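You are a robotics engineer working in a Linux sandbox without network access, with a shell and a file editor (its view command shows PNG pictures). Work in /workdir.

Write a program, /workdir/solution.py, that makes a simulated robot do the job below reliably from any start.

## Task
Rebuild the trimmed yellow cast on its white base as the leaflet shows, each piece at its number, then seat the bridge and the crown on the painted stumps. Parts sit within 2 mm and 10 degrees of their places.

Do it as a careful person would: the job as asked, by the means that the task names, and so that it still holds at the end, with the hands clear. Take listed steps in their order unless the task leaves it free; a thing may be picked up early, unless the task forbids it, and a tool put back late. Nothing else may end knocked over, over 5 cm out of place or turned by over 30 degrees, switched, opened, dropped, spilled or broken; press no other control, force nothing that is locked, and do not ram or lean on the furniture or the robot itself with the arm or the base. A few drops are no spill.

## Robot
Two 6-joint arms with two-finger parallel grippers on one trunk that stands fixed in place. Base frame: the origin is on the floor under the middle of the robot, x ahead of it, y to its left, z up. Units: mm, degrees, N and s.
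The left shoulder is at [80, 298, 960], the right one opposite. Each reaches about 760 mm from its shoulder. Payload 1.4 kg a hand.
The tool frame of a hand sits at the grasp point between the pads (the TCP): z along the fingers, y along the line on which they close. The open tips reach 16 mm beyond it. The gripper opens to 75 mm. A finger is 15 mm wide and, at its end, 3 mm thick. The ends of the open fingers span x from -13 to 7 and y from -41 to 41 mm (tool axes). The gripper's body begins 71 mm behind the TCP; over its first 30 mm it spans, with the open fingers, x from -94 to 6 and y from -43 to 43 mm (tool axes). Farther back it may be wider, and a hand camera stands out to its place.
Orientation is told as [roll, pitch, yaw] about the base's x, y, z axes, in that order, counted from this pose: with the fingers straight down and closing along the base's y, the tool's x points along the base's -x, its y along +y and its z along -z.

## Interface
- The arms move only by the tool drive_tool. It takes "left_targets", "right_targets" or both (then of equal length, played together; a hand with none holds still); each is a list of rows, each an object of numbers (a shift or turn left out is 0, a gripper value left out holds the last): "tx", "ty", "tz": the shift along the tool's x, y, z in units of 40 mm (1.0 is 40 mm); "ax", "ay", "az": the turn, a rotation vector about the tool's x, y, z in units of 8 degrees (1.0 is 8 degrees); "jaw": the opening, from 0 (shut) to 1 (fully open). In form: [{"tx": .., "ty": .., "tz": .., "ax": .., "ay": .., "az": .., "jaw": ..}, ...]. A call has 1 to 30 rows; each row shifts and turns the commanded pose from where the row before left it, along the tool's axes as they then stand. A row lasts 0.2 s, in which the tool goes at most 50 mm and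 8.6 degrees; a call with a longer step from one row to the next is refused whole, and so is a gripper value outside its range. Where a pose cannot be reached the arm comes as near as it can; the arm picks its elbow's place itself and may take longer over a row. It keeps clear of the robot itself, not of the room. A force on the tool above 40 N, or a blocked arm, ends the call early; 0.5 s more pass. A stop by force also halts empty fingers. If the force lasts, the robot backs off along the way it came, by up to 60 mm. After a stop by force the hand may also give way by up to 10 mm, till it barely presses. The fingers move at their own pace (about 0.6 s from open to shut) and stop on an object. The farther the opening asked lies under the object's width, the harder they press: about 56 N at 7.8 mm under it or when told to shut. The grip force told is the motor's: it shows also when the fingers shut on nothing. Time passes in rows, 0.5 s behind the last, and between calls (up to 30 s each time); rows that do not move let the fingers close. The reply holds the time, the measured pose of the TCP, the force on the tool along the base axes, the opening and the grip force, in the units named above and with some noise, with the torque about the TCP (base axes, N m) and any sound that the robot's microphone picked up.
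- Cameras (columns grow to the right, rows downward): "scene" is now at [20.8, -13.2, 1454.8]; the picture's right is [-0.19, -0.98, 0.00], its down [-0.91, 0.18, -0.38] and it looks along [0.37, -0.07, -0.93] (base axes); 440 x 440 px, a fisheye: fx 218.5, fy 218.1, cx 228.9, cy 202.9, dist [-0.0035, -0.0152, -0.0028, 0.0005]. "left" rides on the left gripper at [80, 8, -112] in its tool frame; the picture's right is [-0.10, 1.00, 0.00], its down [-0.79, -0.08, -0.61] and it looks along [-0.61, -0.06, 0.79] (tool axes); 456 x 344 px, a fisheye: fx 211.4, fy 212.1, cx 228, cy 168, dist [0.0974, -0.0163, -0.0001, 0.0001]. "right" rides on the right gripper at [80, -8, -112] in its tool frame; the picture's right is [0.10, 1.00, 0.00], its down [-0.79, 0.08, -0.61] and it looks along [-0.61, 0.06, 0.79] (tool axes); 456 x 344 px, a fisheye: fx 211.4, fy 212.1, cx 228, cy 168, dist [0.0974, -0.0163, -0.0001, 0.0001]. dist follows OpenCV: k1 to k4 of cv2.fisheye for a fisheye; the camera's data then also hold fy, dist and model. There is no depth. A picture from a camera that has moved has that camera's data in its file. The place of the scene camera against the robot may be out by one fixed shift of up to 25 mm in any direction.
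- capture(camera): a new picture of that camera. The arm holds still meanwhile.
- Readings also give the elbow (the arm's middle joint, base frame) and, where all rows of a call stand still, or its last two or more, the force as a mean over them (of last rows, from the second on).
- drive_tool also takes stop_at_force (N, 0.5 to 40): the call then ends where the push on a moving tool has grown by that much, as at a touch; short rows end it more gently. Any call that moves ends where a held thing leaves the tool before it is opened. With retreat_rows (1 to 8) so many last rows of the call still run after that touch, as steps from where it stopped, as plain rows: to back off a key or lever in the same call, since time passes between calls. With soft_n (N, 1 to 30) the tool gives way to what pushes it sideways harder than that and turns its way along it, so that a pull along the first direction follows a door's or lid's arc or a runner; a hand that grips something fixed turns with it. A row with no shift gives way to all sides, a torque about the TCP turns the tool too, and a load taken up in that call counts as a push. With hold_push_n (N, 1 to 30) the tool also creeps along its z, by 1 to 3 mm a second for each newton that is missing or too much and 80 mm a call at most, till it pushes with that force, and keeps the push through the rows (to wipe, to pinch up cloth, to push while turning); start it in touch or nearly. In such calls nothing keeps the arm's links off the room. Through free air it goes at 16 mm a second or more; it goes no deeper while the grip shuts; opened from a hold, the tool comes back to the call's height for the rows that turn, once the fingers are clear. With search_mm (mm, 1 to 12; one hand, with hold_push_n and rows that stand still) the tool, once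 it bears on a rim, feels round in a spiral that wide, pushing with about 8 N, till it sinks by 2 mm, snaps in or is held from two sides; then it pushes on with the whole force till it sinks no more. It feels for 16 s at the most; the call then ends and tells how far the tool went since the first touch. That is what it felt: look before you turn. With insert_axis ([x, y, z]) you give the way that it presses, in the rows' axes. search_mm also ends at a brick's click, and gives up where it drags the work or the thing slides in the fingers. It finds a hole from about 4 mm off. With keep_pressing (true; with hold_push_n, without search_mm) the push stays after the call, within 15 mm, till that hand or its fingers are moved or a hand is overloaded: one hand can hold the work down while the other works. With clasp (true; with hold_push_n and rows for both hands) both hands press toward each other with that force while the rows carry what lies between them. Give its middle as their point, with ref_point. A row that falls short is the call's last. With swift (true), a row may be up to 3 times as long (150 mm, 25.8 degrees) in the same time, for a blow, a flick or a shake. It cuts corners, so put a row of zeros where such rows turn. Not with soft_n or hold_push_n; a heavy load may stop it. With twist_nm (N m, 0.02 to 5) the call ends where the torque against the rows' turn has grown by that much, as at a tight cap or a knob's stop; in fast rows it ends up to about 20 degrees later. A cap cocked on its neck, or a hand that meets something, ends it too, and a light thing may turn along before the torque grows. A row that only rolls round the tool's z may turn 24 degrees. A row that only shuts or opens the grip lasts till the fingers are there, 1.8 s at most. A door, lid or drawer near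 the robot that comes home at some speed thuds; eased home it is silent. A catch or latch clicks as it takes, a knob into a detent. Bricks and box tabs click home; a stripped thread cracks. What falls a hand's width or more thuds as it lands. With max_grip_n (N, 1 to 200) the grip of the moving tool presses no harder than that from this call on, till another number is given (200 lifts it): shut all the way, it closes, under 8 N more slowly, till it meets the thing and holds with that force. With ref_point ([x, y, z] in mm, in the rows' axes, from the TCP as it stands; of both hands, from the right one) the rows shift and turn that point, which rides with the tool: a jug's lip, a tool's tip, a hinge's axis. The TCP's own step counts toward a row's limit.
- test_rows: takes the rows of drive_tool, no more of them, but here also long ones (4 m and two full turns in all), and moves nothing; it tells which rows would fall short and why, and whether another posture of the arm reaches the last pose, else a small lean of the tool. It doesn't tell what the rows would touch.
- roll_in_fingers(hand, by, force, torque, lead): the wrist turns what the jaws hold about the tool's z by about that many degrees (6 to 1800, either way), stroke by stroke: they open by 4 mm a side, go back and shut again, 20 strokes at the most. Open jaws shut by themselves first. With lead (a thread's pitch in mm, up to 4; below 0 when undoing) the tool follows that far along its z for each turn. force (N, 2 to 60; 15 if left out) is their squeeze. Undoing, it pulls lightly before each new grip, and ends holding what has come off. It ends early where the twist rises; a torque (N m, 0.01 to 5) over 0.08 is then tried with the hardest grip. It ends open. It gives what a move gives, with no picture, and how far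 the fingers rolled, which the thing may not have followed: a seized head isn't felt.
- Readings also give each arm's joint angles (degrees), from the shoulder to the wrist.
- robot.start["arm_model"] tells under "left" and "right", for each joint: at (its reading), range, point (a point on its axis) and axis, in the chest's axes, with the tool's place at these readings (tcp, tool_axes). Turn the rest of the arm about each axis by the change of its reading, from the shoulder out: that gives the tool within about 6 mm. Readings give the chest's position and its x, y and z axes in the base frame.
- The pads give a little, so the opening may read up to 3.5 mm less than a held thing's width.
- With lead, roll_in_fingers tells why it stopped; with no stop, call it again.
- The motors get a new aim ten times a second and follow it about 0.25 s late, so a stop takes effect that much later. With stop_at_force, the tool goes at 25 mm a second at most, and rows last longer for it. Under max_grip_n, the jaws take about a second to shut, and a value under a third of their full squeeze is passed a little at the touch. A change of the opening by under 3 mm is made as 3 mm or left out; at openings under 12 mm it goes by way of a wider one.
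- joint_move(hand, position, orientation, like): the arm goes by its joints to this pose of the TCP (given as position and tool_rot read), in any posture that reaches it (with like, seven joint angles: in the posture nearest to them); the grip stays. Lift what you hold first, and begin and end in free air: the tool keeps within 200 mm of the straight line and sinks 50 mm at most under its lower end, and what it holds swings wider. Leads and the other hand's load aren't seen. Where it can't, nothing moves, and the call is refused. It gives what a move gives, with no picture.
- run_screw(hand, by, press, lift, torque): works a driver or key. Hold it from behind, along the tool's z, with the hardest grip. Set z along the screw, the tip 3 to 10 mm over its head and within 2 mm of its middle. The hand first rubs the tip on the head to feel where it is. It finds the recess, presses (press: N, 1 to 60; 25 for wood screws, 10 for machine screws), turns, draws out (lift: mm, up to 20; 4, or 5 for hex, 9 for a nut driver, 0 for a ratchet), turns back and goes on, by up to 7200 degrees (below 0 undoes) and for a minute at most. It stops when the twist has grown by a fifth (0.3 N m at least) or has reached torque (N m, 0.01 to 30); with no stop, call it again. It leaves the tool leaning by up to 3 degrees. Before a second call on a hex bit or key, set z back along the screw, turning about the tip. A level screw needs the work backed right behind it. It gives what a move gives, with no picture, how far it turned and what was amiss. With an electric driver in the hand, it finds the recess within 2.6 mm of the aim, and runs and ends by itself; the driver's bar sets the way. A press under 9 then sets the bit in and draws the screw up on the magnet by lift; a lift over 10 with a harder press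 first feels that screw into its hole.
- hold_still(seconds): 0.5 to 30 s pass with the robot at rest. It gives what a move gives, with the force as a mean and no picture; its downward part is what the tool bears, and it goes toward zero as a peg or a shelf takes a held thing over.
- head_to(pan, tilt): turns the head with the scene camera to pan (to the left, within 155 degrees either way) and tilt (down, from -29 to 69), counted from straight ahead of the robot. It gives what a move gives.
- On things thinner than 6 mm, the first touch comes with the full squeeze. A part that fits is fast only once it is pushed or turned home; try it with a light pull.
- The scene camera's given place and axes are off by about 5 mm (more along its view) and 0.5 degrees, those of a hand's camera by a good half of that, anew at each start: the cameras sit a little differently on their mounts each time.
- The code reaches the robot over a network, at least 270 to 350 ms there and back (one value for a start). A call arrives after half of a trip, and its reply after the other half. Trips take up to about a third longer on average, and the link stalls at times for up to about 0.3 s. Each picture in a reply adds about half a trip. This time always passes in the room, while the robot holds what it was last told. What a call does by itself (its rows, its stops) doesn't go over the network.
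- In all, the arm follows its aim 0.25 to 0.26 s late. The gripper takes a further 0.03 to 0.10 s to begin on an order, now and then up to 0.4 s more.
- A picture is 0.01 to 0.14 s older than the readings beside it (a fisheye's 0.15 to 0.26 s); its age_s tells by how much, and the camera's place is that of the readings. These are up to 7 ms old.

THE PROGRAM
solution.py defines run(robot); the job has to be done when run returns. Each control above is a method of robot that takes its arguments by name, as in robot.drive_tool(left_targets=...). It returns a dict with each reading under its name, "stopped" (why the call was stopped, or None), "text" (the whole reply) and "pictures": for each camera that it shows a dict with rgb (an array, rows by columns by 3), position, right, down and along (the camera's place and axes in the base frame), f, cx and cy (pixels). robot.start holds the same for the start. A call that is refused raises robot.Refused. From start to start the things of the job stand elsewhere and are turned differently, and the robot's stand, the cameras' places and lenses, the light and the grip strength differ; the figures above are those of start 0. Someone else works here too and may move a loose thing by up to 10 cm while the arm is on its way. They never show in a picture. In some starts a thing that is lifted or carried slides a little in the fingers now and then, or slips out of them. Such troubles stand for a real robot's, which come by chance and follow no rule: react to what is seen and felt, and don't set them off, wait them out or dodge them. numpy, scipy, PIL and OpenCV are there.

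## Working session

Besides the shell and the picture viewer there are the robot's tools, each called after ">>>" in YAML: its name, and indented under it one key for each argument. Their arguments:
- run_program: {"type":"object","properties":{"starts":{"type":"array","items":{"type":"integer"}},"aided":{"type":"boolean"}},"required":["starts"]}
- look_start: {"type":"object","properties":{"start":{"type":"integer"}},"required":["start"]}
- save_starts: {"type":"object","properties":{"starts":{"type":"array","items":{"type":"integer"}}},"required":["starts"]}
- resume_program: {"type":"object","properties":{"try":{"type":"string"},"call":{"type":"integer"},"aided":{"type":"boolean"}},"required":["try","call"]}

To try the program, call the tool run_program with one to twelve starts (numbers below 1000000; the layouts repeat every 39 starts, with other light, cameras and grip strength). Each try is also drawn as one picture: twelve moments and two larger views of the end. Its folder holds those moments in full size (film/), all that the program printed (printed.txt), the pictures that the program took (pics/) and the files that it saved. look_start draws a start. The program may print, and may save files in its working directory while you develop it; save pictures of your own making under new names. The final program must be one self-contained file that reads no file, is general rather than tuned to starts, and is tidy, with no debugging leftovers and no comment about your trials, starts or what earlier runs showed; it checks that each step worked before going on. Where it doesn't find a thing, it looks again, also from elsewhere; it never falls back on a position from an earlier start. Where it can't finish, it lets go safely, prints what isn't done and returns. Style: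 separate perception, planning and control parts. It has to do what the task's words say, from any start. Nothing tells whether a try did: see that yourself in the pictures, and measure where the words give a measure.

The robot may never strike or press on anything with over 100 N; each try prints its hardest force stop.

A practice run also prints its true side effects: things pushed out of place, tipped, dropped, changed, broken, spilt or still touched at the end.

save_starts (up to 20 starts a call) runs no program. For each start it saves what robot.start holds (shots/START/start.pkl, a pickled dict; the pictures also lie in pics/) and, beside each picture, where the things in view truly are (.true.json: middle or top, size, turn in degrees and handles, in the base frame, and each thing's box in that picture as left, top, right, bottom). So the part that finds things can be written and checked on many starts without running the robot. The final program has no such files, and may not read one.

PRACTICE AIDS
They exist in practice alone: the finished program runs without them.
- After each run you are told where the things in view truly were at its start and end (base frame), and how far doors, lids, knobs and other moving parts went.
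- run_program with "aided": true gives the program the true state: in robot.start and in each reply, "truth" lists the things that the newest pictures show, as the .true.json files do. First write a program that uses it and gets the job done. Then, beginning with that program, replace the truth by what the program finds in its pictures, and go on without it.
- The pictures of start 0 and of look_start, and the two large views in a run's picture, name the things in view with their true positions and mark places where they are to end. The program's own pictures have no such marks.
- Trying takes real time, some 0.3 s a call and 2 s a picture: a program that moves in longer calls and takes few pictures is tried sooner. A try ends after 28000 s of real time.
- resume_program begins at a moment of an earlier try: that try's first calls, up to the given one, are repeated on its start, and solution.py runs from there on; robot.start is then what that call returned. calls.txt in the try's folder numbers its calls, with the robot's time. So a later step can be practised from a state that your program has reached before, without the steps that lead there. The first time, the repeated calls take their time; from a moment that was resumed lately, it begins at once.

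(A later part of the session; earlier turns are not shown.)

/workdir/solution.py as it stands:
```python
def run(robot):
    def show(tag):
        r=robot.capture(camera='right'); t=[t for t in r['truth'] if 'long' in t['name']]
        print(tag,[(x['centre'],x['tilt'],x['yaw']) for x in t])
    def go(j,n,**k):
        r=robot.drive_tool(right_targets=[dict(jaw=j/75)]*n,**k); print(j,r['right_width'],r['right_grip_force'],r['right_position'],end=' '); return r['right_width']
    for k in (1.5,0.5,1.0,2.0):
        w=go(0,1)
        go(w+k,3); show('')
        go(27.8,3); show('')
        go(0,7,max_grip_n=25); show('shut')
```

```bash
cd /workdir; cat src/60_arm.py src/70_job.py
```

```text
# ======================================================================================
# Control: one arm.
# ======================================================================================

class Arm:
    """Moves an arm along paths of joints, making up for their softness, friction and play."""

    STIFFNESS = np.array([80, 80, 80, 10, 10, 10.0])
    LAG = np.array([0.30, 0.72, 0.62, 0.55, 0.42, 0.40])
    SAG = np.array([0.0, 0.12, 0.08, -0.03, 0.0, 0.0])
    PLAY = np.array([0.24, 0.0, 0.0, 0.0, 0.05, 0.04])
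    LEAST_STEP = np.array([0.18, 0.35, 0.40, 0.40, 0.32, 0.22])
    SCATTER = np.array([0.16, 0.17, 0.22, 0.17, 0.14, 0.12])

    def __init__(self, robot, hand):
        self.robot, self.hand = robot, hand
        self.calibration = Calibration(hand)
        self.kinematics = self.calibration.kinematics
        self.jaw = 1.0
        self.joints = None
        self._read(robot.start)
        self.command = self.kinematics.forward(self.motors)

    def _read(self, reply, passed=()):
        """Takes the motors' angles; the joints trail them through their play."""
        axes = Rotation.from_euler("xyz", reply[self.hand + "_tool_rot"], degrees=True).as_matrix()
        self.motors = self.kinematics.solve(make_pose(axes @ FINGERS_DOWN[:3, :3], reply[self.hand + "_position"]))
        joints = self.motors if self.joints is None else self.joints
        for command in passed:
            joints = np.clip(joints, command - self.LAG - self.PLAY, command + self.LAG + self.PLAY)
        self.joints = np.clip(joints, self.motors - self.PLAY, self.motors + self.PLAY)
        self.opening = reply[self.hand + "_width"]
        self.reply = reply

    @property
    def tool(self):
        return self.calibration.tool(self.joints)

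    @property
    def relaxed(self):
        """The command under which no joint is pulled from where it is."""
        return self.motors - self.SAG

    def reset_command(self):
        """Makes the commanded pose known again, by commanding the pose that is read."""
        command = self.kinematics.forward(self.relaxed)
        angles = Rotation.from_matrix(command[:3, :3] @ FINGERS_DOWN[:3, :3]).as_euler("xyz", degrees=True)
        try:
            self._read(self.robot.joint_move(hand=self.hand, position=command[:3, 3].tolist(), orientation=angles.tolist()))
        except self.robot.Refused:
            say('REFUSED', self.motors.round()) #DEV
            if np.abs(self.kinematics.solve(self.command) - self.motors).max() < 2:
                return
        self.command = command

    def look(self):
        picture = Picture(self.robot.capture(camera=self.hand)["pictures"][self.hand], self.calibration.white)
        motors = self.kinematics.solve(picture.camera @ inverse(self.calibration.nominal_mount))
        self.motors, self.joints = motors, np.clip(self.joints, motors - self.PLAY, motors + self.PLAY)
        picture.joints, picture.opening = self.joints, self.opening
        picture.camera = self.calibration.camera(self.joints)
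        return picture

    def send(self, commands, **options):
        """Plays commanded joints, a row each, or more where the step is too long."""
        poses = [self.command]
        for pose in self.kinematics.forward(np.asarray(commands)):
            count = int(np.max(np.divide(separation(poses[-1], pose), (48, 8.2)))) + 1
            poses += [between(poses[-1], pose, (k + 1) / count) for k in range(count)]
        for first in range(0, len(poses) - 1, 30):
            batch, rows = poses[first:first + 31], []
            for last, pose in zip(batch, batch[1:]):
                twist = to_twist(inverse(last) @ pose)
                steps = np.r_[twist[:3] / 40, np.degrees(twist[3:]) / 8].tolist()
                rows.append(dict(zip(("tx", "ty", "tz", "ax", "ay", "az"), steps), jaw=self.jaw))
            reply = self.robot.drive_tool(**{self.hand + "_targets": rows}, **options)
            self._read(reply, () if reply["stopped"] else self.kinematics.solve(np.array(batch)))
            self.command = batch[-1]
            if 'short' in reply['text']: say('SHORT', reply['text'][reply['text'].index('short')-60:][:160]) #DEV
            if reply["stopped"]:
                self.reset_command()
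                raise Trouble("the %s arm was stopped: %s" % (self.hand, reply["stopped"]))

    def led(self, path):
        """The commands that draw the joints along a path, and the one that lets them rest at its end."""
        steps = np.diff(np.vstack([self.joints, path]), axis=0)
        share = np.abs(steps).max(1, keepdims=True) / (np.abs(steps).max(1).sum() + 1e-9)
        ways = np.tanh((steps / (share + 1e-9) / 0.2) ** 3)
        ends = path[-1] + self.PLAY * ways[-1] + (self.motors - self.joints) * (1 - np.abs(ways[-1]))
        return list(path + (self.LAG + self.PLAY) * ways + (self.motors - self.joints) * (1 - np.abs(ways)) - self.SAG), ends - self.SAG

    def paced(self, waypoints, speed):
        """Rows along straight stretches of joints, starting and ending gently; speed is in mm a row."""
        corners = np.vstack([self.joints, waypoints])
        fine = np.vstack([np.linspace(a, b, 12, endpoint=False) for a, b in zip(corners, corners[1:])] + [corners[-1:]])
        poses = self.kinematics.forward(fine)
        moves = np.linalg.norm(np.diff(poses[:, :3, 3], axis=0), axis=1)
        turns = Rotation.from_matrix(poses[1:, :3, :3] @ poses[:-1, :3, :3].transpose(0, 2, 1)).magnitude()
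        way = np.r_[0, np.cumsum(np.maximum(moves / speed, np.degrees(turns) / min(7.0, speed / 3)) + 1e-9)]
        count = int(np.ceil(way[-1])) + 2
        pace = np.minimum(1, np.minimum(np.arange(1, count + 1), np.arange(count, 0, -1)) / 3)
        marks = np.cumsum(pace) / pace.sum() * way[-1]
        return np.array([np.interp(marks, way, column) for column in fine.T]).T

    def glide(self, waypoints, speed=38, rest=1):
        if np.abs(self.kinematics.solve(self.command) - self.motors).max() > 7:
            self.reset_command()
        commands, end = self.led(self.paced(np.atleast_2d(waypoints), speed))
        self.send(commands + commands[-1:] + [end] * rest)

    def line_to(self, pose):
        return self.calibration.joints_for(np.array([between(self.tool, pose, f) for f in np.linspace(0, 1, 7)[1:]]))

    def slide(self, pose, speed=8):
        """Moves the tool straight to a pose, as far as the joints allow."""
        self.glide(np.clip(self.line_to(pose), self.kinematics.LOW, self.kinematics.HIGH), speed)

    def rise(self, height, speed=7):
        self.slide(shift(0, 0, height) @ self.tool, speed)

    def relax(self):
        self.send([self.relaxed])

    def lower(self, pose):
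        """Lowers the tool gently to about a pose, until it bears on something. Returns whether it does."""
        self.slide(shift(0, 0, -2) @ pose, 4)
        while self.tool[2, 3] > pose[2, 3] - 12:
            height = self.tool[2, 3]
            self.slide(make_pose(pose[:3, :3], (*pose[:2, 3], height - 5)), 4)
            note(kind='lower',z=height-pose[2,3],moved=height-self.tool[2,3]) #DEV
            if height - self.tool[2, 3] < 1.8:
                return True
        return False

    def set_fingers(self, opening, rows=3, **options):
        self.jaw = float(np.clip(opening / FULL_OPENING, 0, 1))
        self.send([self.relaxed] * rows, **options)

    def jacobian(self, point):
        return self.kinematics.jacobian(self.joints + self.calibration.offsets(self.joints), point)

    def load(self, force, point):
        """What to add to a command so that a point of the tool pushes down with a force (N)."""
        return np.degrees(np.degrees(self.jacobian(point)[2]) / 1000 * -force / self.STIFFNESS)

    def miss(self, pose, point):
        """The shift (mm) and the turn (degrees) that a point of the tool lacks to be at a pose."""
        change = change_between(self.tool @ shift(*point), pose @ shift(*point))
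        return np.r_[change[:3], np.degrees(change[3:])]

    def small_step(self, change, point, weights, moving=(0, 0, 0, 0, 0, 0)):
        """The joints' step that best gives a point of the tool a small shift (mm) and turn (degrees).

        A joint either sticks or slips by some tenths of a degree, so only those move that help,
        besides those that are moving anyway. The first joint has too much play to be of use.
        """
        jacobian, wanted = np.asarray(weights)[:, None] * self.jacobian(point), np.asarray(weights) * change
        best = (np.inf, np.zeros(6))
        for chosen in itertools.product((False,), *[(False, True)] * 5):
            chosen = np.logical_or(chosen, moving)
            columns, step = jacobian[:, chosen], np.zeros(6)
            step[chosen] = np.linalg.solve(columns.T @ columns + 0.05 * np.eye(chosen.sum()), columns.T @ wanted)
            doubt = np.hypot(0.7 * self.SCATTER, np.maximum(self.LEAST_STEP - np.abs(step), 0)) * (chosen & ~np.array(moving, bool))
            spread = jacobian * doubt * np.array([1, 1, 0 if any(moving) else 1, 1, 1, 1])[:, None]
            cost = ((wanted - jacobian @ step) ** 2).sum() + (spread ** 2).sum()
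            if cost < best[0]:
                best = (cost, step)
        return best[1]

    def stepped(self, step):
        """The commands that draw the joints by a small step, and that let them rest there."""
        way = np.sign(step)
        rest = np.where(way == 0, self.motors, self.joints + step + self.PLAY * way) - self.SAG
        return rest + self.LAG * way, rest

    def nudge(self, change, point, weights):
        """One small step toward a shift and a turn of a point of the tool."""
        drawn, rest = self.stepped(self.small_step(change, point, weights))
        self.send([(self.relaxed + drawn) / 2] + [drawn] * 3 + [rest])

    def peck(self, change, point, bearing):
        """Moves a point of the tool over a surface and sets it down with a light push; the shoulder does the lifting."""
        shoulder = np.eye(6)[1]
        step = self.small_step(change, point, (1, 1, 3, 0.25, 0.25, 0.25), shoulder)
        up = shoulder / self.jacobian(point)[2, 1]
        lead = np.sign(up) * self.LAG
        drawn, rest = self.stepped(step * (1 - shoulder))
        landing = rest + step * shoulder - lead
        rows = [self.relaxed + 2 * up + lead] * 2 if bearing else []
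        high = step * shoulder + 2 * up + lead if bearing else 0
        self.send(rows + [drawn + high] * 2 + [rest + high] + [landing - 1.5 * up] * 2
                  + [landing + self.load(force, point) for force in (1.5, 3, 3, 3)])

    def press(self, force, point, shake=1.0):
        """Pushes down at a point of the tool, and shakes the wrist a little so that nothing jams."""
        pushing = self.relaxed + self.load(force, point)
        sways = [(0, 0, 0, *shake * size * np.array([np.cos(a), np.sin(a), np.cos(2 * a)]))
                 for a, size in zip(np.arange(8) * np.pi / 2, (1, 1, 1, 1, 0.7, 0.7, 0.4, 0.4))]
        self.send([(self.relaxed + pushing) / 2, pushing] + [pushing + sway for sway in sways] + [pushing])


# ======================================================================================
# Control: getting to know the bench.
# ======================================================================================

class Workplace:
    """The two arms and what is known of the bench. One arm works while the other is parked."""

    READY = np.array([0.0, -12, 112, 72, 90, 0])
    PARKED = np.array([0.0, -52, 97, 47, 90, 0])

    def __init__(self, robot):
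        self.robot = robot
        self.arms = [Arm(robot, hand) for hand in ("left", "right")]
        self.room = Room()
        self.active = None

    def travel(self, arm, goal, load=None):
        if self.active not in (None, arm):
            self.park(self.active)
        self.active = arm
        opening = arm.jaw * FULL_OPENING if load is None else arm.opening
        waypoints = route(arm.calibration, self.room, arm.joints, goal, opening, load)
        if waypoints is None:
            legs = [route(arm.calibration, self.room, *ends, opening, load) for ends in ((arm.joints, self.READY), (self.READY, goal))]
            note(kind='noway',state=pickle.dumps((arm.calibration,self.room,arm.joints,goal,opening,load))) if len([e for e in LOG if e['kind']=='noway'])<2 else 0; say('via ready') #DEV
            if any(leg is None for leg in legs):
                raise Trouble("no clear way for the %s arm" % arm.hand)
            waypoints = np.vstack(legs)
        arm.glide(waypoints, 42 if load is None else 24, rest=2)

    def park(self, arm):
        self.travel(arm, self.PARKED)
        self.active = None

    def view(self, arm, ignore=None, steadiness=(1e-3, 1e-3)):
        """Takes a picture with a hand's camera; the fingers and the loose parts, but for one, may hide things in it."""
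        picture = arm.look()
        parts = [(part.shape, find.pose) for part, find in self.room.loose.items() if part is not ignore]
        return View(picture, picture.camera, [(fingers(arm.opening), arm.tool)] + parts, information(*steadiness))

    def overview(self):
        """Parks the arms, and finds the base and the leaflet roughly with the head's camera."""
        for arm in self.arms:
            arm.reset_command()
            arm.glide(self.PARKED)
        for pan, tilt in ((0, 58), (20, 50), (-20, 66)):
            self.robot.head_to(pan=pan, tilt=tilt)
            picture = Picture(self.robot.capture(camera="scene")["pictures"]["scene"])
            centre = find_white_disc(picture, (500, 0), (300, 400))
            if centre is not None:
                self.room.base = shift(*centre[:2], BENCH + BASE_HEIGHT)
                self.room.leaflet = find_leaflet([picture], centre, 300, (-90, 90))
            if self.room.leaflet is not None:
                return
        raise Trouble("the base or the leaflet is not to be seen")

    def calibrate(self):
        """Shows each arm the base, and its own fingers, until their places are known."""
        sightings, pictures = [], []
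        for arm in self.arms:
            tried, own, gains = [], [], []
            for _ in range(14):
                seen = sum(s.calibration is arm.calibration for s in sightings)
                arm.jaw = 0.0 if seen > 1 and arm.calibration.fingers else 1.0
                tried.append(calibration_posture(arm.calibration, self.room, arm.jaw * FULL_OPENING, tried, seen > 1))
                self.travel(arm, tried[-1])
                own.append(arm.look())
                if arm.jaw:
                    sight_fingers(arm.calibration, own)
                own[-1].camera = arm.calibration.camera(arm.joints)
                view = View(own[-1], own[-1].camera, [(fingers(arm.opening), arm.tool)])
                fit = find_base(view, self.room.base[:3, 3], 25 if seen else 60)
                if fit is None:
                    continue
                gains.append(white_gains(view.picture, fit.pose))
                sightings.append(Sighting(arm.calibration, view, fit))
                base, misfit = calibrate(sightings)
                self.room.leaflet = shift(*(base - self.room.base)[:3, 3]) @ self.room.leaflet
                self.room.base = base
                if sum(s.calibration is arm.calibration for s, m in zip(sightings, misfit) if m < 9) >= 7:
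                    break
            else:
                raise Trouble("the %s camera does not see the base well" % arm.hand)
            arm.calibration.white = np.median(gains, 0)
            pictures += [(arm, picture.balanced(arm.calibration.white)) for picture in own]
            for owner, picture in pictures:
                picture.camera = owner.calibration.camera(picture.joints)
            leaflet = find_leaflet([p for _, p in pictures], self.room.leaflet[:3, 3], 60, heading(self.room.leaflet) + np.array([-8, 8]))
            if leaflet is not None:
                self.room.leaflet, self.room.leaflet_doubt = leaflet, 8.0 if arm is self.arms[-1] else 15.0
        for _, picture in pictures:
            self.room.survey.add(picture)

    def survey(self, turned=0.0):
        """Looks over the bench in front of the leaflet with both hands' cameras."""
        middle = apply(inverse(self.room.leaflet), self.room.base[:3, 3])[0]
        targets = [apply(self.room.leaflet, (middle + x, y, 0)) for x, y in ((-170, -260), (-170, -90), (0, -90), (0, -270), (190, -260), (190, -90))]
        for arm in sorted(self.arms, key=lambda arm: arm is not self.active):
            arm.jaw = 0.0
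            for target in targets:
                outward = unit((target - arm.kinematics.root) * [1, 1, 0])
                side = unit(apply(turn("z", turned), -0.45 * outward) + [0, 0, 1])
                joints = posture_toward(arm.calibration, self.room, target, (200, 240, 290), lambda sides: -sides @ side, 25)
                if joints is not None:
                    self.travel(arm, joints)
                    self.room.survey.add(arm.look())

    def close_view(self, point, cost):
        """A near view of a point, from the side that costs least; cost rates unit vectors toward the camera."""
        options = []
        for arm in self.arms:
            joints = posture_toward(arm.calibration, self.room, point, (100, 120, 145, 180), cost, 14)
            if joints is not None:
                sight = arm.calibration.camera(joints)[:3, 3] - point
                options.append((cost(unit(sight)) + np.linalg.norm(sight) / 250 + 0.12 * (arm is not self.active), arm, joints))
        if not options:
            raise Trouble("no arm can look at %s" % np.round(point))
        _, arm, joints = min(options, key=lambda option: option[0])
        arm.jaw = 0.0
        self.travel(arm, joints)
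        return self.view(arm, None, (2.5, 1.0))

    def recognise(self, parts, views, point):
        """The likely finds at a point, on whatever may bear a part there."""
        survey, racks = self.room.survey, self.room.survey.racks()
        on_rack, near_rack = racks[cell_of(point)], cv2.dilate(np.uint8(racks), disc(5))[cell_of(point)]
        bearers = [(True, BENCH + RACK_TOP), (False, BENCH), (False, BENCH + RACK_TOP)] if near_rack else [(False, BENCH)]
        if near_rack and not on_rack:
            bearers[:2] = bearers[1::-1]
        finds = []
        for racked, floor in bearers:
            along = survey.rack_heading(point) if racked else None
            yaws = range(0, 360, 12) if along is None else (along, along + 180)
            finds += [find for find in identify(parts, views, point, racked, floor, yaws)
                      if find.part is not CROWN or along is None or find.pose[:2, 0] @ turn("z", along)[:2, 0] > 0]
            if max((find.score for find in finds), default=0) > 1.0:
                break
        return sorted(finds, key=lambda find: -find.score)

    def examine(self, parts, point):
        """Looks at a spot from several sides, until it is plain which of the parts lies there and how."""
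        views, finds = [], []
        for count in range(4):
            sides = [unit(view.camera[:3, 3] - point) for view in views]
            face = finds[0].pose[:3, 1] if finds and parts[0].material == "yellow" else None
            if face is not None and max(abs(face @ side) for side in sides) > 0.55:
                face = None
            try:
                views.append(self.close_view(point, lambda d: np.abs(d[..., 2] - 0.65) + sum(np.maximum(d @ side - 0.4, 0) for side in sides)
                                             + (0 if face is None else 3 * np.maximum(0.7 - np.abs(d @ face), 0))))
            except Trouble:
                break
            finds = self.recognise(parts, views, point)
            note(kind='examine',views=[(np.uint8(np.clip(v.picture.rgb,0,255)),v.camera,v.picture.opening,v.others[0][1]) for v in views[-1:]],point=point,racked=bool(finds) and finds[0].racked,finds=[(f.part.name,f.pose,f.score) for f in finds],count=count,parts=[p.name for p in parts]) #DEV
            if not finds or finds[0].score < (0.75 if count else 0.55):
                break
            point = finds[0].middle
            rivals = [find.score for find in finds if find.part is not finds[0].part or separation(find.pose, finds[0].pose)[1] > 40]
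            if count and (parts[0].material != "yellow" or finds[0].score - max(rivals, default=0) > 0.08):
                break
        for view in views:
            self.room.survey.add(view.picture)
        return finds[0] if finds and finds[0].score > 0.9 else None

    def survey_around(self, point, radius):
        """Looks at the bench around a point from several sides, in place of what was known of it."""
        pictures = []
        for arm in sorted(self.arms, key=lambda arm: arm is not self.active):
            arm.jaw = 0.0
            for _ in range(3):
                sides = [unit(picture.camera[:3, 3] - point) for picture in pictures]
                joints = posture_toward(arm.calibration, self.room, point, (190, 230, 270), lambda d: (
                    2 * np.abs(d[..., 2] - 0.85) + sum(6 * np.maximum(d @ side - 0.75, 0) for side in sides)), 30)
                if joints is not None and len(pictures) < 5:
                    self.travel(arm, joints)
                    pictures.append(arm.look())
        self.room.survey.forget(point, radius)
        for picture in pictures:
            self.room.survey.add(picture)

    def find_parts(self, middle=np.zeros(3), radius=np.inf):
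        """Within a radius: keeps the finds that the survey bears out, and examines its other spots for missing parts."""
        def explains(find, material, spot):
            reach = np.linalg.norm(apply(find.pose, find.part.hull)[:, :2] - spot[:2], axis=1).min()
            return reach < (14 if material == find.part.material else 20 * (material == "porcelain"))

        def within(point, border):
            return np.linalg.norm((point - middle)[:2]) < radius - border

        room = self.room
        spots = [(material, spot) for material in ("yellow", "porcelain") for spot in room.survey.spots(material)
                 if within(spot, 0) and room.from_base(spot) > -2 and room.from_leaflet(spot) + room.leaflet_doubt > 8]
        note(kind='spots',spots=list(spots)) #DEV
        for part, find in list(room.loose.items()):
            if within(find.middle, 15) and not any(explains(find, *spot) for spot in spots if spot[0] == part.material):
                room.lose(part, find.middle)
        while spots:
            missing = [part for part in PARTS if part not in room.loose and part not in room.seated]
            spots = [spot for spot in spots if not any(explains(find, *spot) for find in room.loose.values())
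                     and any(part.material == spot[0] for part in missing)]
            room.map_heights([spot for _, spot in spots])
            if spots:
                material, spot = spots.pop(0)
                find = self.examine([part for part in missing if part.material == material], spot)
                if find:
                    room.loose[find.part] = find
        room.map_heights()

    def find_cast(self):
        """Finds the base anew, near where it was."""
        room = self.room
        for half, distances in ((40, (150, 190)), (130, (230, 280)), (130, (190, 240))):
            for arm in sorted(self.arms, key=lambda arm: arm is not self.active):
                joints = posture_toward(arm.calibration, room, room.base[:3, 3], distances, lambda sides: -sides[..., 2], 35)
                if joints is not None:
                    self.travel(arm, joints)
                    view = self.view(arm)
                    fit = track_base(view, room.base, room.seated)
                    fit = fit if fit.support > 0.7 else find_base(view, room.base[:3, 3], half, room.seated)
                    if fit is not None:
                        room.base = shift(*fit.pose[:2, 3], BENCH + BASE_HEIGHT) @ turn("z", heading(fit.pose))
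                        return
        raise Trouble("the base is not to be seen")

    def seek(self, part):
        """Looks for a part near where it last was, then surveys the bench anew and from other sides."""
        if part in self.room.last_seen:
            point = np.r_[self.room.last_seen.pop(part)[:2], BENCH]
            self.survey_around(point, 135)
            self.find_parts(point, 135)
        for turns in ((40, -40), (0, 80, -80)):
            if part not in self.room.loose:
                say('survey anew') #DEV
                self.room.survey = Survey()
                self.find_cast()
                for turned in turns:
                    self.survey(turned)
                self.find_parts()
        if part not in self.room.loose:
            raise Hopeless("the %s is not to be found" % part.name)
        return self.room.loose[part]
```

```bash
cd /workdir; cat src/75_handling.py src/80_run.py; cat dev/harness.py dev/exp_run.py dev/mk.py
```

```text
# ======================================================================================
# Control: picking parts up, putting them down and seating them.
# ======================================================================================

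@dataclass
class Hold:
    """A part in a hand: the grip that was meant, its pose in the tool's frame, and the opening that was read on it."""
    arm: Arm
    part: Part
    grip: np.ndarray
    pose: np.ndarray
    opening: float
    doubt: float

    @property
    def load(self):
        return apply(self.pose, self.part.hull)

    @property
    def foot(self):
        """The middle of the part's lower end, in the tool's frame."""
        return apply(self.pose, (0, 0, -self.part.foot))

    def tool_for(self, pose):
        return pose @ inverse(self.pose)


class Aim:
    """How far a held part's foot may truly be from where it is seen, given where it came to bear.

    Places are in the seat's frame, with z the height over being home. The sight of the foot errs
    mostly along the line of sight; a landing beside the hole tells by how much.
    """

    def __init__(self, part, sight, doubt):
        self.entry, self.window = part.entry, 1.0 if part.foot else 0.75
        random = np.random.default_rng(0)
        errors = random.normal(size=(6000, 1)) * doubt * sight + random.normal(size=(6000, 3)) * (0.5, 0.5, 0.4)
        self.errors = errors * np.where(random.random((6000, 1)) < 0.2, 2.0, 1.0)
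        self.belief = np.ones(len(errors)) / len(errors)
        self.lead = np.zeros(2)

    @property
    def place(self):
        """Where the foot had best be seen as it meets the hole."""
        marks = np.arange(-6, 6.1, 0.2)
        chances = ndimage.gaussian_filter(np.histogram2d(*-self.errors[:, :2].T, marks, weights=self.belief)[0], 3)
        cell = np.unravel_index(chances.argmax(), chances.shape)
        return np.r_[marks[list(cell)] + 0.1, self.entry - self.belief @ self.errors[:, 2]]

    def weigh(self, seen):
        """The belief after the foot was seen to bear somewhere."""
        true = seen + self.errors
        over = np.exp(-(np.linalg.norm(true[:, :2], axis=1) / (self.window + 0.15)) ** 4)
        height = true[:, 2] - self.entry
        on_top = np.exp(-0.5 * (height / 0.5) ** 2) / 1.25
        sunk = ((height < 0) & (true[:, 2] > -0.8)) / (self.entry + 0.8)
        belief = self.belief * (over * (0.75 * sunk + 0.25 * on_top) + (1 - over) * (0.8 * on_top + 0.02 * sunk)
                                + 0.02 * (height > 0) + 1e-4)
        return belief / belief.sum()

    def height(self, seen):
        """How high over its home the part likely is."""
        return seen[2] + self.weigh(seen) @ self.errors[:, 2]

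    def missed(self, seen, aimed):
        self.lead = np.clip(0.8 * self.lead + 0.3 * np.clip(aimed[:2] - seen[:2], -2, 2), -2, 2)
        self.belief = self.weigh(seen)


class Handler(Workplace):
    GRIP_FORCE = 25.0

    def __init__(self, robot):
        super().__init__(robot)
        self.hold = None

    def sight(self, arm, find, across, up, first=False):
        """Looks at a loose part that may be off by those spreads. Returns its find, and its pose as this very view has it."""
        view = replace(self.view(arm, find.part), shaded=True)
        if find.floor is None:
            base = self.base_in(view, self.room.base, (find.part.shape, find.pose), 3.5)
            return find, base @ inverse(self.room.base) @ find.pose
        yaw = 0.3 if find.part is CROWN else 5.0 if first else 2.0
        for reach in (3 + 2 * across, 18):
            patch = Patch(find.seen_in(view), find.part.material, middle_of(np.vstack(find.lumps())), reach)
            seen, fit = refit(find, [view], [patch], across, up, 0.4, yaw)
            shot(arm, view, 'sight', [(find.part, fit.pose)], score=seen.score, support=fit.support, d=change_between(find.pose, fit.pose), guess=find, first=first) #DEV
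            if seen.score > 0.6 and fit.support > 0.45 and not (first and lies_otherwise(seen, view)):
                self.room.loose[find.part] = seen
                return seen, turned_to(fit.pose, seen.pose, find.part.middle)
        self.room.lose(find.part, find.middle)
        raise Trouble("the %s is not where it was" % find.part.name)

    def feel_floor(self, arm, find, tool, opening):
        """Touches down beside a part with the open fingers, if there is room, to learn the height of what bears it."""
        if find.floor is not None:
            tool = lifted(tool, find.floor - tip_heights(tool, opening - PICK_PLAY))
            body, tips = self.room.clearance(lifted(tool, 4), opening, find.part)
            if body > 11 and tips > 1 and arm.kinematics.margin(arm.calibration.joints_for(tool)) > 2 and arm.lower(tool):
                off = tip_heights(arm.tool, opening - PICK_PLAY) - find.floor + 0.3
                if off > 8:
                    raise Trouble("the fingers do not get down beside the %s" % find.part.name)
                return off
        return None

    def pick(self, find, arm, grip):
        """Takes a part with a grip and lifts it clear."""
        part, opening = find.part, grip.widths + PICK_PLAY
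        tool = find.pose @ grip.poses
        rise = hover_rise(tool, part, find.pose)
        arm.jaw = opening / FULL_OPENING
        self.travel(arm, arm.calibration.joints_for(lifted(tool, rise)))
        arm.reset_command()
        planned, (find, pose) = find, self.sight(arm, find, 5, 2.5, True)
        if np.any(np.greater(separation(planned.pose, find.pose), (12, 15))):
            raise Trouble("the %s has been moved" % part.name)

        def goal():
            tool = pose @ grip.poses
            return turned_to(tool, arm.tool, PAD_MIDDLE) if separation(tool, arm.tool)[1] < 3.5 else tool

        for _ in range(3):
            arm.slide(lifted(goal(), rise - 10))
            _, pose = self.sight(arm, find, 2.5, 2.0)
            if np.linalg.norm(arm.miss(goal(), PAD_MIDDLE)[:2]) < 3:
                break
        off = self.feel_floor(arm, find, goal(), opening)
        if off is not None:
            find, pose = self.sight(arm, find.raised(off), 3, 0.5)
        arm.slide(goal(), 5)
        closing = unit(arm.tool[:3, 1] * [1, 1, 0])
        axes = np.array([closing, np.cross(closing, (0, 0, 1)), (0, 0, 1)])
        allowed = np.array([2.0, 1.4, 1.2] if part in PIECES and lean(find.pose) < 1 else [2.0, 1.2, 0.8])
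        for tries in range(7):
            _, pose = self.sight(arm, find, *((2.5, 2.0) if off is None else (1.5, 0.6)))
            miss = arm.miss(goal(), PAD_MIDDLE)
            excess = np.abs(axes @ miss[:3] / allowed).max()
            if excess < 1 + 0.15 * tries or tries == 6:
                break
            arm.nudge(miss, PAD_MIDDLE, (1, 1, 1.5, 0.25, 0.25, 0.25))
        if excess > 2.2:
            raise Trouble("the fingers do not get to the %s" % part.name)
        held = squared(inverse(arm.tool) @ pose, grip.poses)
        arm.set_fingers(0, 7, max_grip_n=self.GRIP_FORCE)
        say('pick', part.name, arm.hand, 'tilt', round(np.degrees(np.arcsin(tool[2, 0]))), 'off', off and round(off, 1), 'tries', tries, (axes@miss[:3]).round(1), 'w', round(grip.widths, 1), arm.opening, 'sc %.2f' % find.score) #DEV
        if not -4 < arm.opening - grip.widths < 1.5:
            raise Trouble("the fingers do not hold the %s as meant" % part.name)
        del self.room.loose[part]
        self.hold = Hold(arm, part, grip.poses, held, arm.opening, 3.0 if off is None else 1.5)
        arm.rise(13, 4)
        arm.rise(24 - 10 * (not find.racked))
        self.hold.pose = self.watch_hold(self.view(arm))

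    def watch_hold(self, view, cast=None):
        """Checks the held part in a view. Returns its pose in the tool's frame."""
        hold = self.hold
        if hold.arm.opening < hold.opening - 3.5:
            raise Trouble("the %s has left the fingers" % hold.part.name)
        bodies = [] if cast is None else [(cast_shape(tuple(self.room.seated)), cast)]
        local = in_frame(replace(view, shaded=True), hold.arm.tool, bodies)
        fit, score, slid = track_held(local, hold.part, hold.pose, -hold.arm.tool[2, :3])
        shot(hold.arm, view, 'held', [(hold.part, hold.arm.tool @ fit.pose)], cast=cast, seated=list(self.room.seated), score=score, support=fit.support, held=hold.pose, d=change_between(hold.pose, fit.pose)) #DEV
        if slid:
            say('slid', fmt(change_between(hold.pose, fit.pose))) #DEV
            hold.pose, hold.doubt = fit.pose, 3.0
        return fit.pose

    def let_go(self, play):
        """Eases the grip off so that nothing is flung, opens the fingers by some play, and draws them up."""
        hold, self.hold = self.hold, None
        hold.arm.relax()
        hold.arm.set_fingers(hold.arm.opening + 1.7, 4)
        hold.arm.set_fingers(hold.opening + 1 + play)
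        hold.arm.rise(hover_rise(hold.arm.tool, hold.part, hold.arm.tool @ hold.pose))

    def put_down(self, pose):
        """Sets the held part on the bench at a pose, and takes the hand's weight off it before letting go."""
        hold, arm = self.hold, self.hold.arm
        rest, pose = pose, poised(hold.part, pose)
        self.travel(arm, arm.calibration.joints_for(lifted(hold.tool_for(pose), 28)), hold.load)
        arm.reset_command()
        self.watch_hold(self.view(arm))
        hold.pose = squared(hold.pose, hold.grip)
        arm.slide(lifted(hold.tool_for(pose), 7))
        if not arm.lower(hold.tool_for(shift(*(arm.tool @ hold.pose - pose)[:2, 3], 0) @ pose)):
            raise Trouble("the %s does not meet the bench" % hold.part.name)
        point = hold.load[apply(arm.tool, hold.load)[:, 2].argmin()]
        free = lifted(turned_to(arm.tool, hold.tool_for(pose), point), 1.3)
        for tries in range(6):
            miss = arm.miss(free, point)
            if abs(miss[2]) < 0.9 + 0.1 * tries and np.linalg.norm(miss[3:5]) < 0.6 + 0.1 * tries:
                break
            arm.nudge(miss, point, (0.1, 0.1, 1, 1, 1, 0.1))
        find = Find(hold.part, rest).moved_to(arm.tool @ hold.pose)
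        say('put', round(lean(pose)), tries, fmt(change_between(pose, arm.tool @ hold.pose)), miss[2].round(1)) #DEV
        self.let_go(PICK_PLAY - 2)
        self.room.loose[find.part] = find
        self.room.map_heights()
        self.sight(arm, find, 3, 2.5, True)

    def base_in(self, view, guess, body, play):
        """The base's pose as a view has it, in which one more body may hide it."""
        fit = follow_base(in_frame(view, np.eye(4), [body]), guess, self.room.seated, play)
        note(kind='base', support=fit.support, evidence=fit.evidence, d=change_between(guess, fit.pose)) #DEV
        if fit.support < 0.5:
            shot(self.active, view, 'lost', [], cast=guess, seated=list(self.room.seated), support=fit.support) #DEV
            raise BaseMoved("the base is not where it was")
        return fit.pose

    def watch_seat(self, base, play=2.5):
        """Looks at the held part and the base. Returns the base's pose as this view has it, and the part's in the tool."""
        hold, view = self.hold, self.view(self.hold.arm)
        base = self.base_in(view, base, (hold.part.shape, hold.arm.tool @ hold.pose), play)
        return base, self.watch_hold(view, base)

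    def approach_seat(self, beside):
        """Brings the held part to just over a place beside its seat. Returns what watch_seat does."""
        hold, arm, part = self.hold, self.hold.arm, self.hold.part
        hover = Planner.SEAT_HOVER + part.foot - part.seat[2, 3]
        over = self.room.base @ part.seat @ shift(*beside, hover)
        self.travel(arm, arm.calibration.joints_for(hold.tool_for(over)), hold.load)
        arm.reset_command()
        base, held = self.watch_seat(self.room.base, 4.0)
        if separation(base, self.room.base)[0] > 6:
            self.room.base = shift(*base[:2, 3], BENCH + BASE_HEIGHT) @ turn("z", heading(base))
        for height in (part.entry + 13, part.entry + 4):
            for _ in range(3):
                before, goal = hold.pose, part.seat @ shift(*beside, height)
                arm.slide(base @ goal @ inverse(held), 6)
                base, held = self.watch_seat(base)
                miss = arm.miss(base @ goal @ inverse(held), hold.foot)
                if np.linalg.norm(miss[:2]) < 3 and np.linalg.norm(miss[3:]) < 2.5 and hold.pose is before:
                    break
        return base, held

    def insert(self):
        """Touches the held part down beside its seat, pecks it in and presses it home."""
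        hold, arm, part = self.hold, self.hold.arm, self.hold.part
        beside = landing_beside(part, self.room.seated)
        base, held = self.approach_seat(beside)

        def seen():
            return apply(inverse(base @ part.seat) @ arm.tool @ held, (0, 0, -part.foot)) + [0, 0, part.foot]

        sight = unit((inverse(base @ part.seat) @ arm.tool)[:3, :3] @ (hold.foot - arm.calibration.mount[:3, 3]))
        aim, aimed, bearing, pose = Aim(part, sight, hold.doubt), np.r_[beside, part.entry], False, hold.pose
        line = '' #DEV
        for _ in range(20):
            arm.peck(arm.miss(base @ part.seat @ shift(*aimed + [*aim.lead, 0]) @ inverse(held), hold.foot), hold.foot, bearing)
            base, held = self.watch_seat(base)
            if hold.pose is not pose:
                aim, pose = Aim(part, sight, hold.doubt), hold.pose
            bearing = True
            line += ' %s' % seen().round(1) #DEV
            if aim.height(seen()) < part.entry - 1.0:
                for force in (6, 11, 16):
                    before = seen()[2]
                    arm.press(force, hold.foot)
                    base, held = self.watch_seat(base)
                    line += ' P%s' % seen().round(1) #DEV
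                    if force > 6 and (aim.height(seen()) < 0.8 or before - seen()[2] < 0.4):
                        break
                tips = apply(inverse(base) @ arm.tool, PAD_CORNERS)[:, 2].min()
                deep = aim.height(seen()) < (0.5 if tips > 2 else 0.65) * part.entry
                if deep and np.linalg.norm(seen()[:2] - aim.place[:2]) < 2.5:
                    say('in', line, 'aim', aim.place.round(1), 'h %.1f' % aim.height(seen()), fmt(to_twist(inverse(base @ part.seat) @ arm.tool @ held))[3:]) #DEV
                    return self.let_go(RELEASE_PLAY - 1)
                aim.missed(seen(), seen())
                arm.relax()
                arm.rise(aim.place[2] + 3 - seen()[2], 4)
                base, held = self.watch_seat(base)
                bearing = False
            else:
                aim.missed(seen(), aimed)
            aimed = aim.place
        say('out', line) #DEV
        raise Trouble("the %s does not go in" % part.name)

    def side_view(self, part, others=()):
        """A near, low view of a part's seat, from another side than the other views."""
        seat = self.room.base @ part.seat
        point = apply(seat, (0, 0, 4))
        sides = [unit(view.camera[:3, 3] - point) for view in others]
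        return self.close_view(point, lambda d: 2 * np.abs(d[..., 2] - 0.5) + 0.7 * np.maximum(0.7 + d @ seat[:3, 1], 0)
                               + sum(2 * np.maximum(d @ side - 0.5, 0) for side in sides))

    def push_home(self, part):
        """Presses on top of a part in its seat with the shut fingers."""
        room, corners = self.room, part.shape.corners
        top = np.r_[0, 0, corners[np.linalg.norm(corners[:, :2], axis=1) < 6, 2].max()]
        tools = upright_tool(*(a.ravel() for a in np.meshgrid(np.arange(0, 360, 15), np.arange(-40, 21, 8))))
        points = np.c_[np.clip(-40 * tools[:, 2, 0], -5, 6), np.zeros(len(tools)), np.full(len(tools), 16.0)]
        tools[:, :3, 3] = apply(room.base @ part.seat, top) - np.einsum("nij,nj->ni", tools[:, :3, :3], points)
        costs = reach_costs([arm.calibration for arm in self.arms], tools, (0, 25)) + 2 * (1 + tools[:, 2, 2])
        add_crowding(room, part, costs, tools, np.zeros(len(tools)), -0.5, 2.5)
        index, best = np.unravel_index(costs.argmin(), costs.shape)
        if not np.isfinite(costs[index, best]):
            raise Trouble("no hand can press on the %s" % part.name)
        arm, tool, base = self.arms[index], inverse(room.base) @ tools[best], room.base
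        arm.jaw = 0.0
        self.travel(arm, arm.calibration.joints_for(lifted(base @ tool, 25)))
        arm.reset_command()
        for height in (12, 7):
            base = follow_base(self.view(arm), base, set_in_order(room.seated + [part]), 3).pose
            arm.slide(lifted(base @ tool, height))
        if arm.lower(base @ tool):
            arm.press(12, points[best], 0.6)
            arm.relax()
        arm.rise(25)

    def check_seat(self, part):
        """Makes sure that a part sits right, pressing it home if it is high; else it counts as loose again."""
        room, views, pushes = self.room, [], 0
        while True:
            views.append(self.side_view(part, views))
            offset, score = fit_seated(views, room.base, part, room.seated)
            shot(self.active, views[-1], 'check', [(part, room.base @ part.seat @ offset)], cast=room.base, seated=list(room.seated), score=score, d=to_twist(offset)) #DEV
            say('check', fmt(to_twist(offset)), round(score, 2)) #DEV
            height, angle = offset[2, 3], separation(np.eye(4), offset)[1]
            if score > 0.85 and height < (1.8 if pushes else 1.1) and angle < 7:
                room.seated = set_in_order(room.seated + [part])
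                return
            if len(views) > 1:
                if score < 0.85 or height > part.entry - 1 or angle > 15 or pushes == 2:
                    break
                self.push_home(part)
                views, pushes = [], pushes + 1
        room.seated = [other for other in room.seated if other is not part]
        room.lose(part, (room.base @ part.seat)[:3, 3])
        if score > 0.85:
            room.loose[part] = Find(part, room.base @ part.seat @ offset, floor=None)
        raise Trouble("the %s does not sit right" % part.name)


# ======================================================================================
# The job.
# ======================================================================================

class Job(Handler):
    def get_ready(self):
        self.overview()
        self.calibrate()
        self.survey()
        self.find_parts()

    def recover(self, trouble):
        """Draws the working hand clear after a step that went wrong, with its part if it still has it."""
        arm, hold = self.active, self.hold
        if arm is not None:
            arm.reset_command()
            if hold is not None and arm.opening < hold.opening - 3.5:
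                self.hold = None
                self.room.lose(hold.part, arm.tool[:3, 3])
            if self.hold is None and 3 < arm.opening < 45 and arm.jaw == 0:
                arm.set_fingers(arm.opening + RELEASE_PLAY)
            lowest = apply(arm.tool, PAD_CORNERS if self.hold is None else hold.load)[:, 2].min()
            floor = BENCH + (BASE_HEIGHT + 33 if self.room.from_base(arm.tool[:3, 3] * [1, 1, 0]) < 25 else 48)
            if lowest < floor - 3:
                arm.rise(floor - lowest)
        if isinstance(trouble, BaseMoved):
            self.find_cast()
            self.room.map_heights()

    def place(self, part):
        """Takes a part to its seat, changing the grip on the way or beginning again as often as need be."""
        shunned, stuck = [], False
        for _ in range(12):
            try:
                find = None if self.hold else self.room.loose.get(part) or self.seek(part)
                planner = Planner(part, self.room, [arm.calibration for arm in self.arms], shunned)
                if find:
                    index, grip = planner.first_grip(find)
                    shunned.append((index, grip.poses))
                    self.pick(find, self.arms[index], grip)
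                hold = self.hold
                stage = planner.destination(self.arms.index(hold.arm), squared(hold.pose, hold.grip), hold.opening + 1, hold.arm.tool[:3, 3], stuck)
                if stage is None:
                    stuck = True
                    self.insert()
                    stuck = False
                    return self.check_seat(part)
                stuck = False
                self.put_down(stage)
            except Hopeless:
                raise
            except Trouble as trouble:
                print("Trouble:", trouble)
                say(); budget() #DEV
                stuck = stuck and self.hold is not None and not isinstance(trouble, BaseMoved)
                self.recover(trouble)
        raise Trouble("the %s could not be seated" % part.name)


import pickle, sys, types, base64, zlib, time, traceback
np.set_printoptions(suppress=True, precision=2, linewidth=200)
PROXY=None; LOG=[]
def get_proxy(): return PROXY
class Proxy:
    def __init__(self, robot):
        global PROXY
        self.r=robot; self.n=0; self.start=robot.start; self.Refused=robot.Refused; PROXY=self; self.last=robot.start
        m=types.ModuleType(__name__); m.__dict__.update(globals()); sys.modules[__name__]=m
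    def __reduce__(self): return (get_proxy,())
    def __getattr__(self,name):
        if name.startswith('__'): raise AttributeError(name)
        def call(**k):
            self.n+=1; self.last=getattr(self.r,name)(**k); return self.last
        return call
def checkpoint(name,*state):
    pickle.dump((PROXY.n,pickle.dumps(state)),open('ck_%s.pkl'%name,'wb')); print('CK',name,PROXY.n)
def restore():
    n,s=pickle.loads(zlib.decompress(base64.b64decode(CK))); PROXY.n=n; return pickle.loads(s)
def note(**k): LOG.append(dict(k,call=PROXY.n))
def save_log(): pickle.dump(LOG,open('log.pkl','wb'))
def snap(arm,**k):
    p=arm.look(); note(kind='pic',hand=arm.hand,camera=p.camera,joints=p.joints,tool=arm.tool,opening=arm.opening,**k); return p
def _by_name(name): return [p for p in PARTS if p.name==name][0]
Part.__reduce__=lambda self:(_by_name,(self.name,))

def fmt(c): return (np.asarray(c)*[1,1,1,57.3,57.3,57.3]).round(1)
def say(*a): print(PROXY.n,*[re.sub(r' +',' ',str(x)).replace('[ ','[').replace(' ]',']') for x in a])
import re
def shot(arm,view,what,parts,**k):
    p=view.picture; note(kind='shot',what=what,hand=arm.hand,rgb=cv2.imencode('.png',np.uint8(np.clip(p.rgb,0,255)))[1],camera=view.camera,opening=arm.opening,tool=arm.tool,joints=arm.joints,parts=parts,focal=p.focal,centre=p.centre,dist=p.distortion,truth=PROXY.last.get('truth'),**k)
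TROUBLES=[]
def budget():
    TROUBLES.append(1)
    if len(TROUBLES)>=LIMIT: raise RuntimeError('too many troubles')
LIMIT=5
def run(robot):
    robot=Proxy(robot); t0=time.process_time()
    try:
        if CK: w,=restore(); w.room.__dict__.setdefault("last_seen",{})
        else:
            w=Job(robot); w.get_ready(); checkpoint('0',w)
            say([(p.name[:5],round(float(f.score),2),round(lean(f.pose)),'R'*int(f.racked)) for p,f in w.room.loose.items()])
        for k,part in enumerate(PARTS):
            if part not in w.room.seated:
                w.place(part); checkpoint(str(k+1),w)
        w.park(w.active)
    except Exception: print(traceback.format_exc()[-900:])
    finally: save_log(); say('cpu',round(time.process_time()-t0))
import sys,glob,base64,zlib,ast,pickle
s=''.join(open(f).read() for f in sorted(glob.glob('/workdir/src/*.py')))
if len(sys.argv)>1: s+=open('/workdir/dev/harness.py').read()
else: s=''.join(l for l in s.splitlines(True) if not l.rstrip().endswith('#DEV'))
ck=None
for a in sys.argv[1:]:
    if a.endswith('.pkl'):
        b=open(a,'rb').read(); ck=base64.b64encode(zlib.compress(b)).decode(); print('resume at call',pickle.loads(b)[0])
    else: s+='\n'+open(a).read()
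if len(sys.argv)>1: s+='\nCK=%r\n'%ck
ast.parse(s); open('/workdir/solution.py','w').write(s); print(s.count('\n'),'lines')
```

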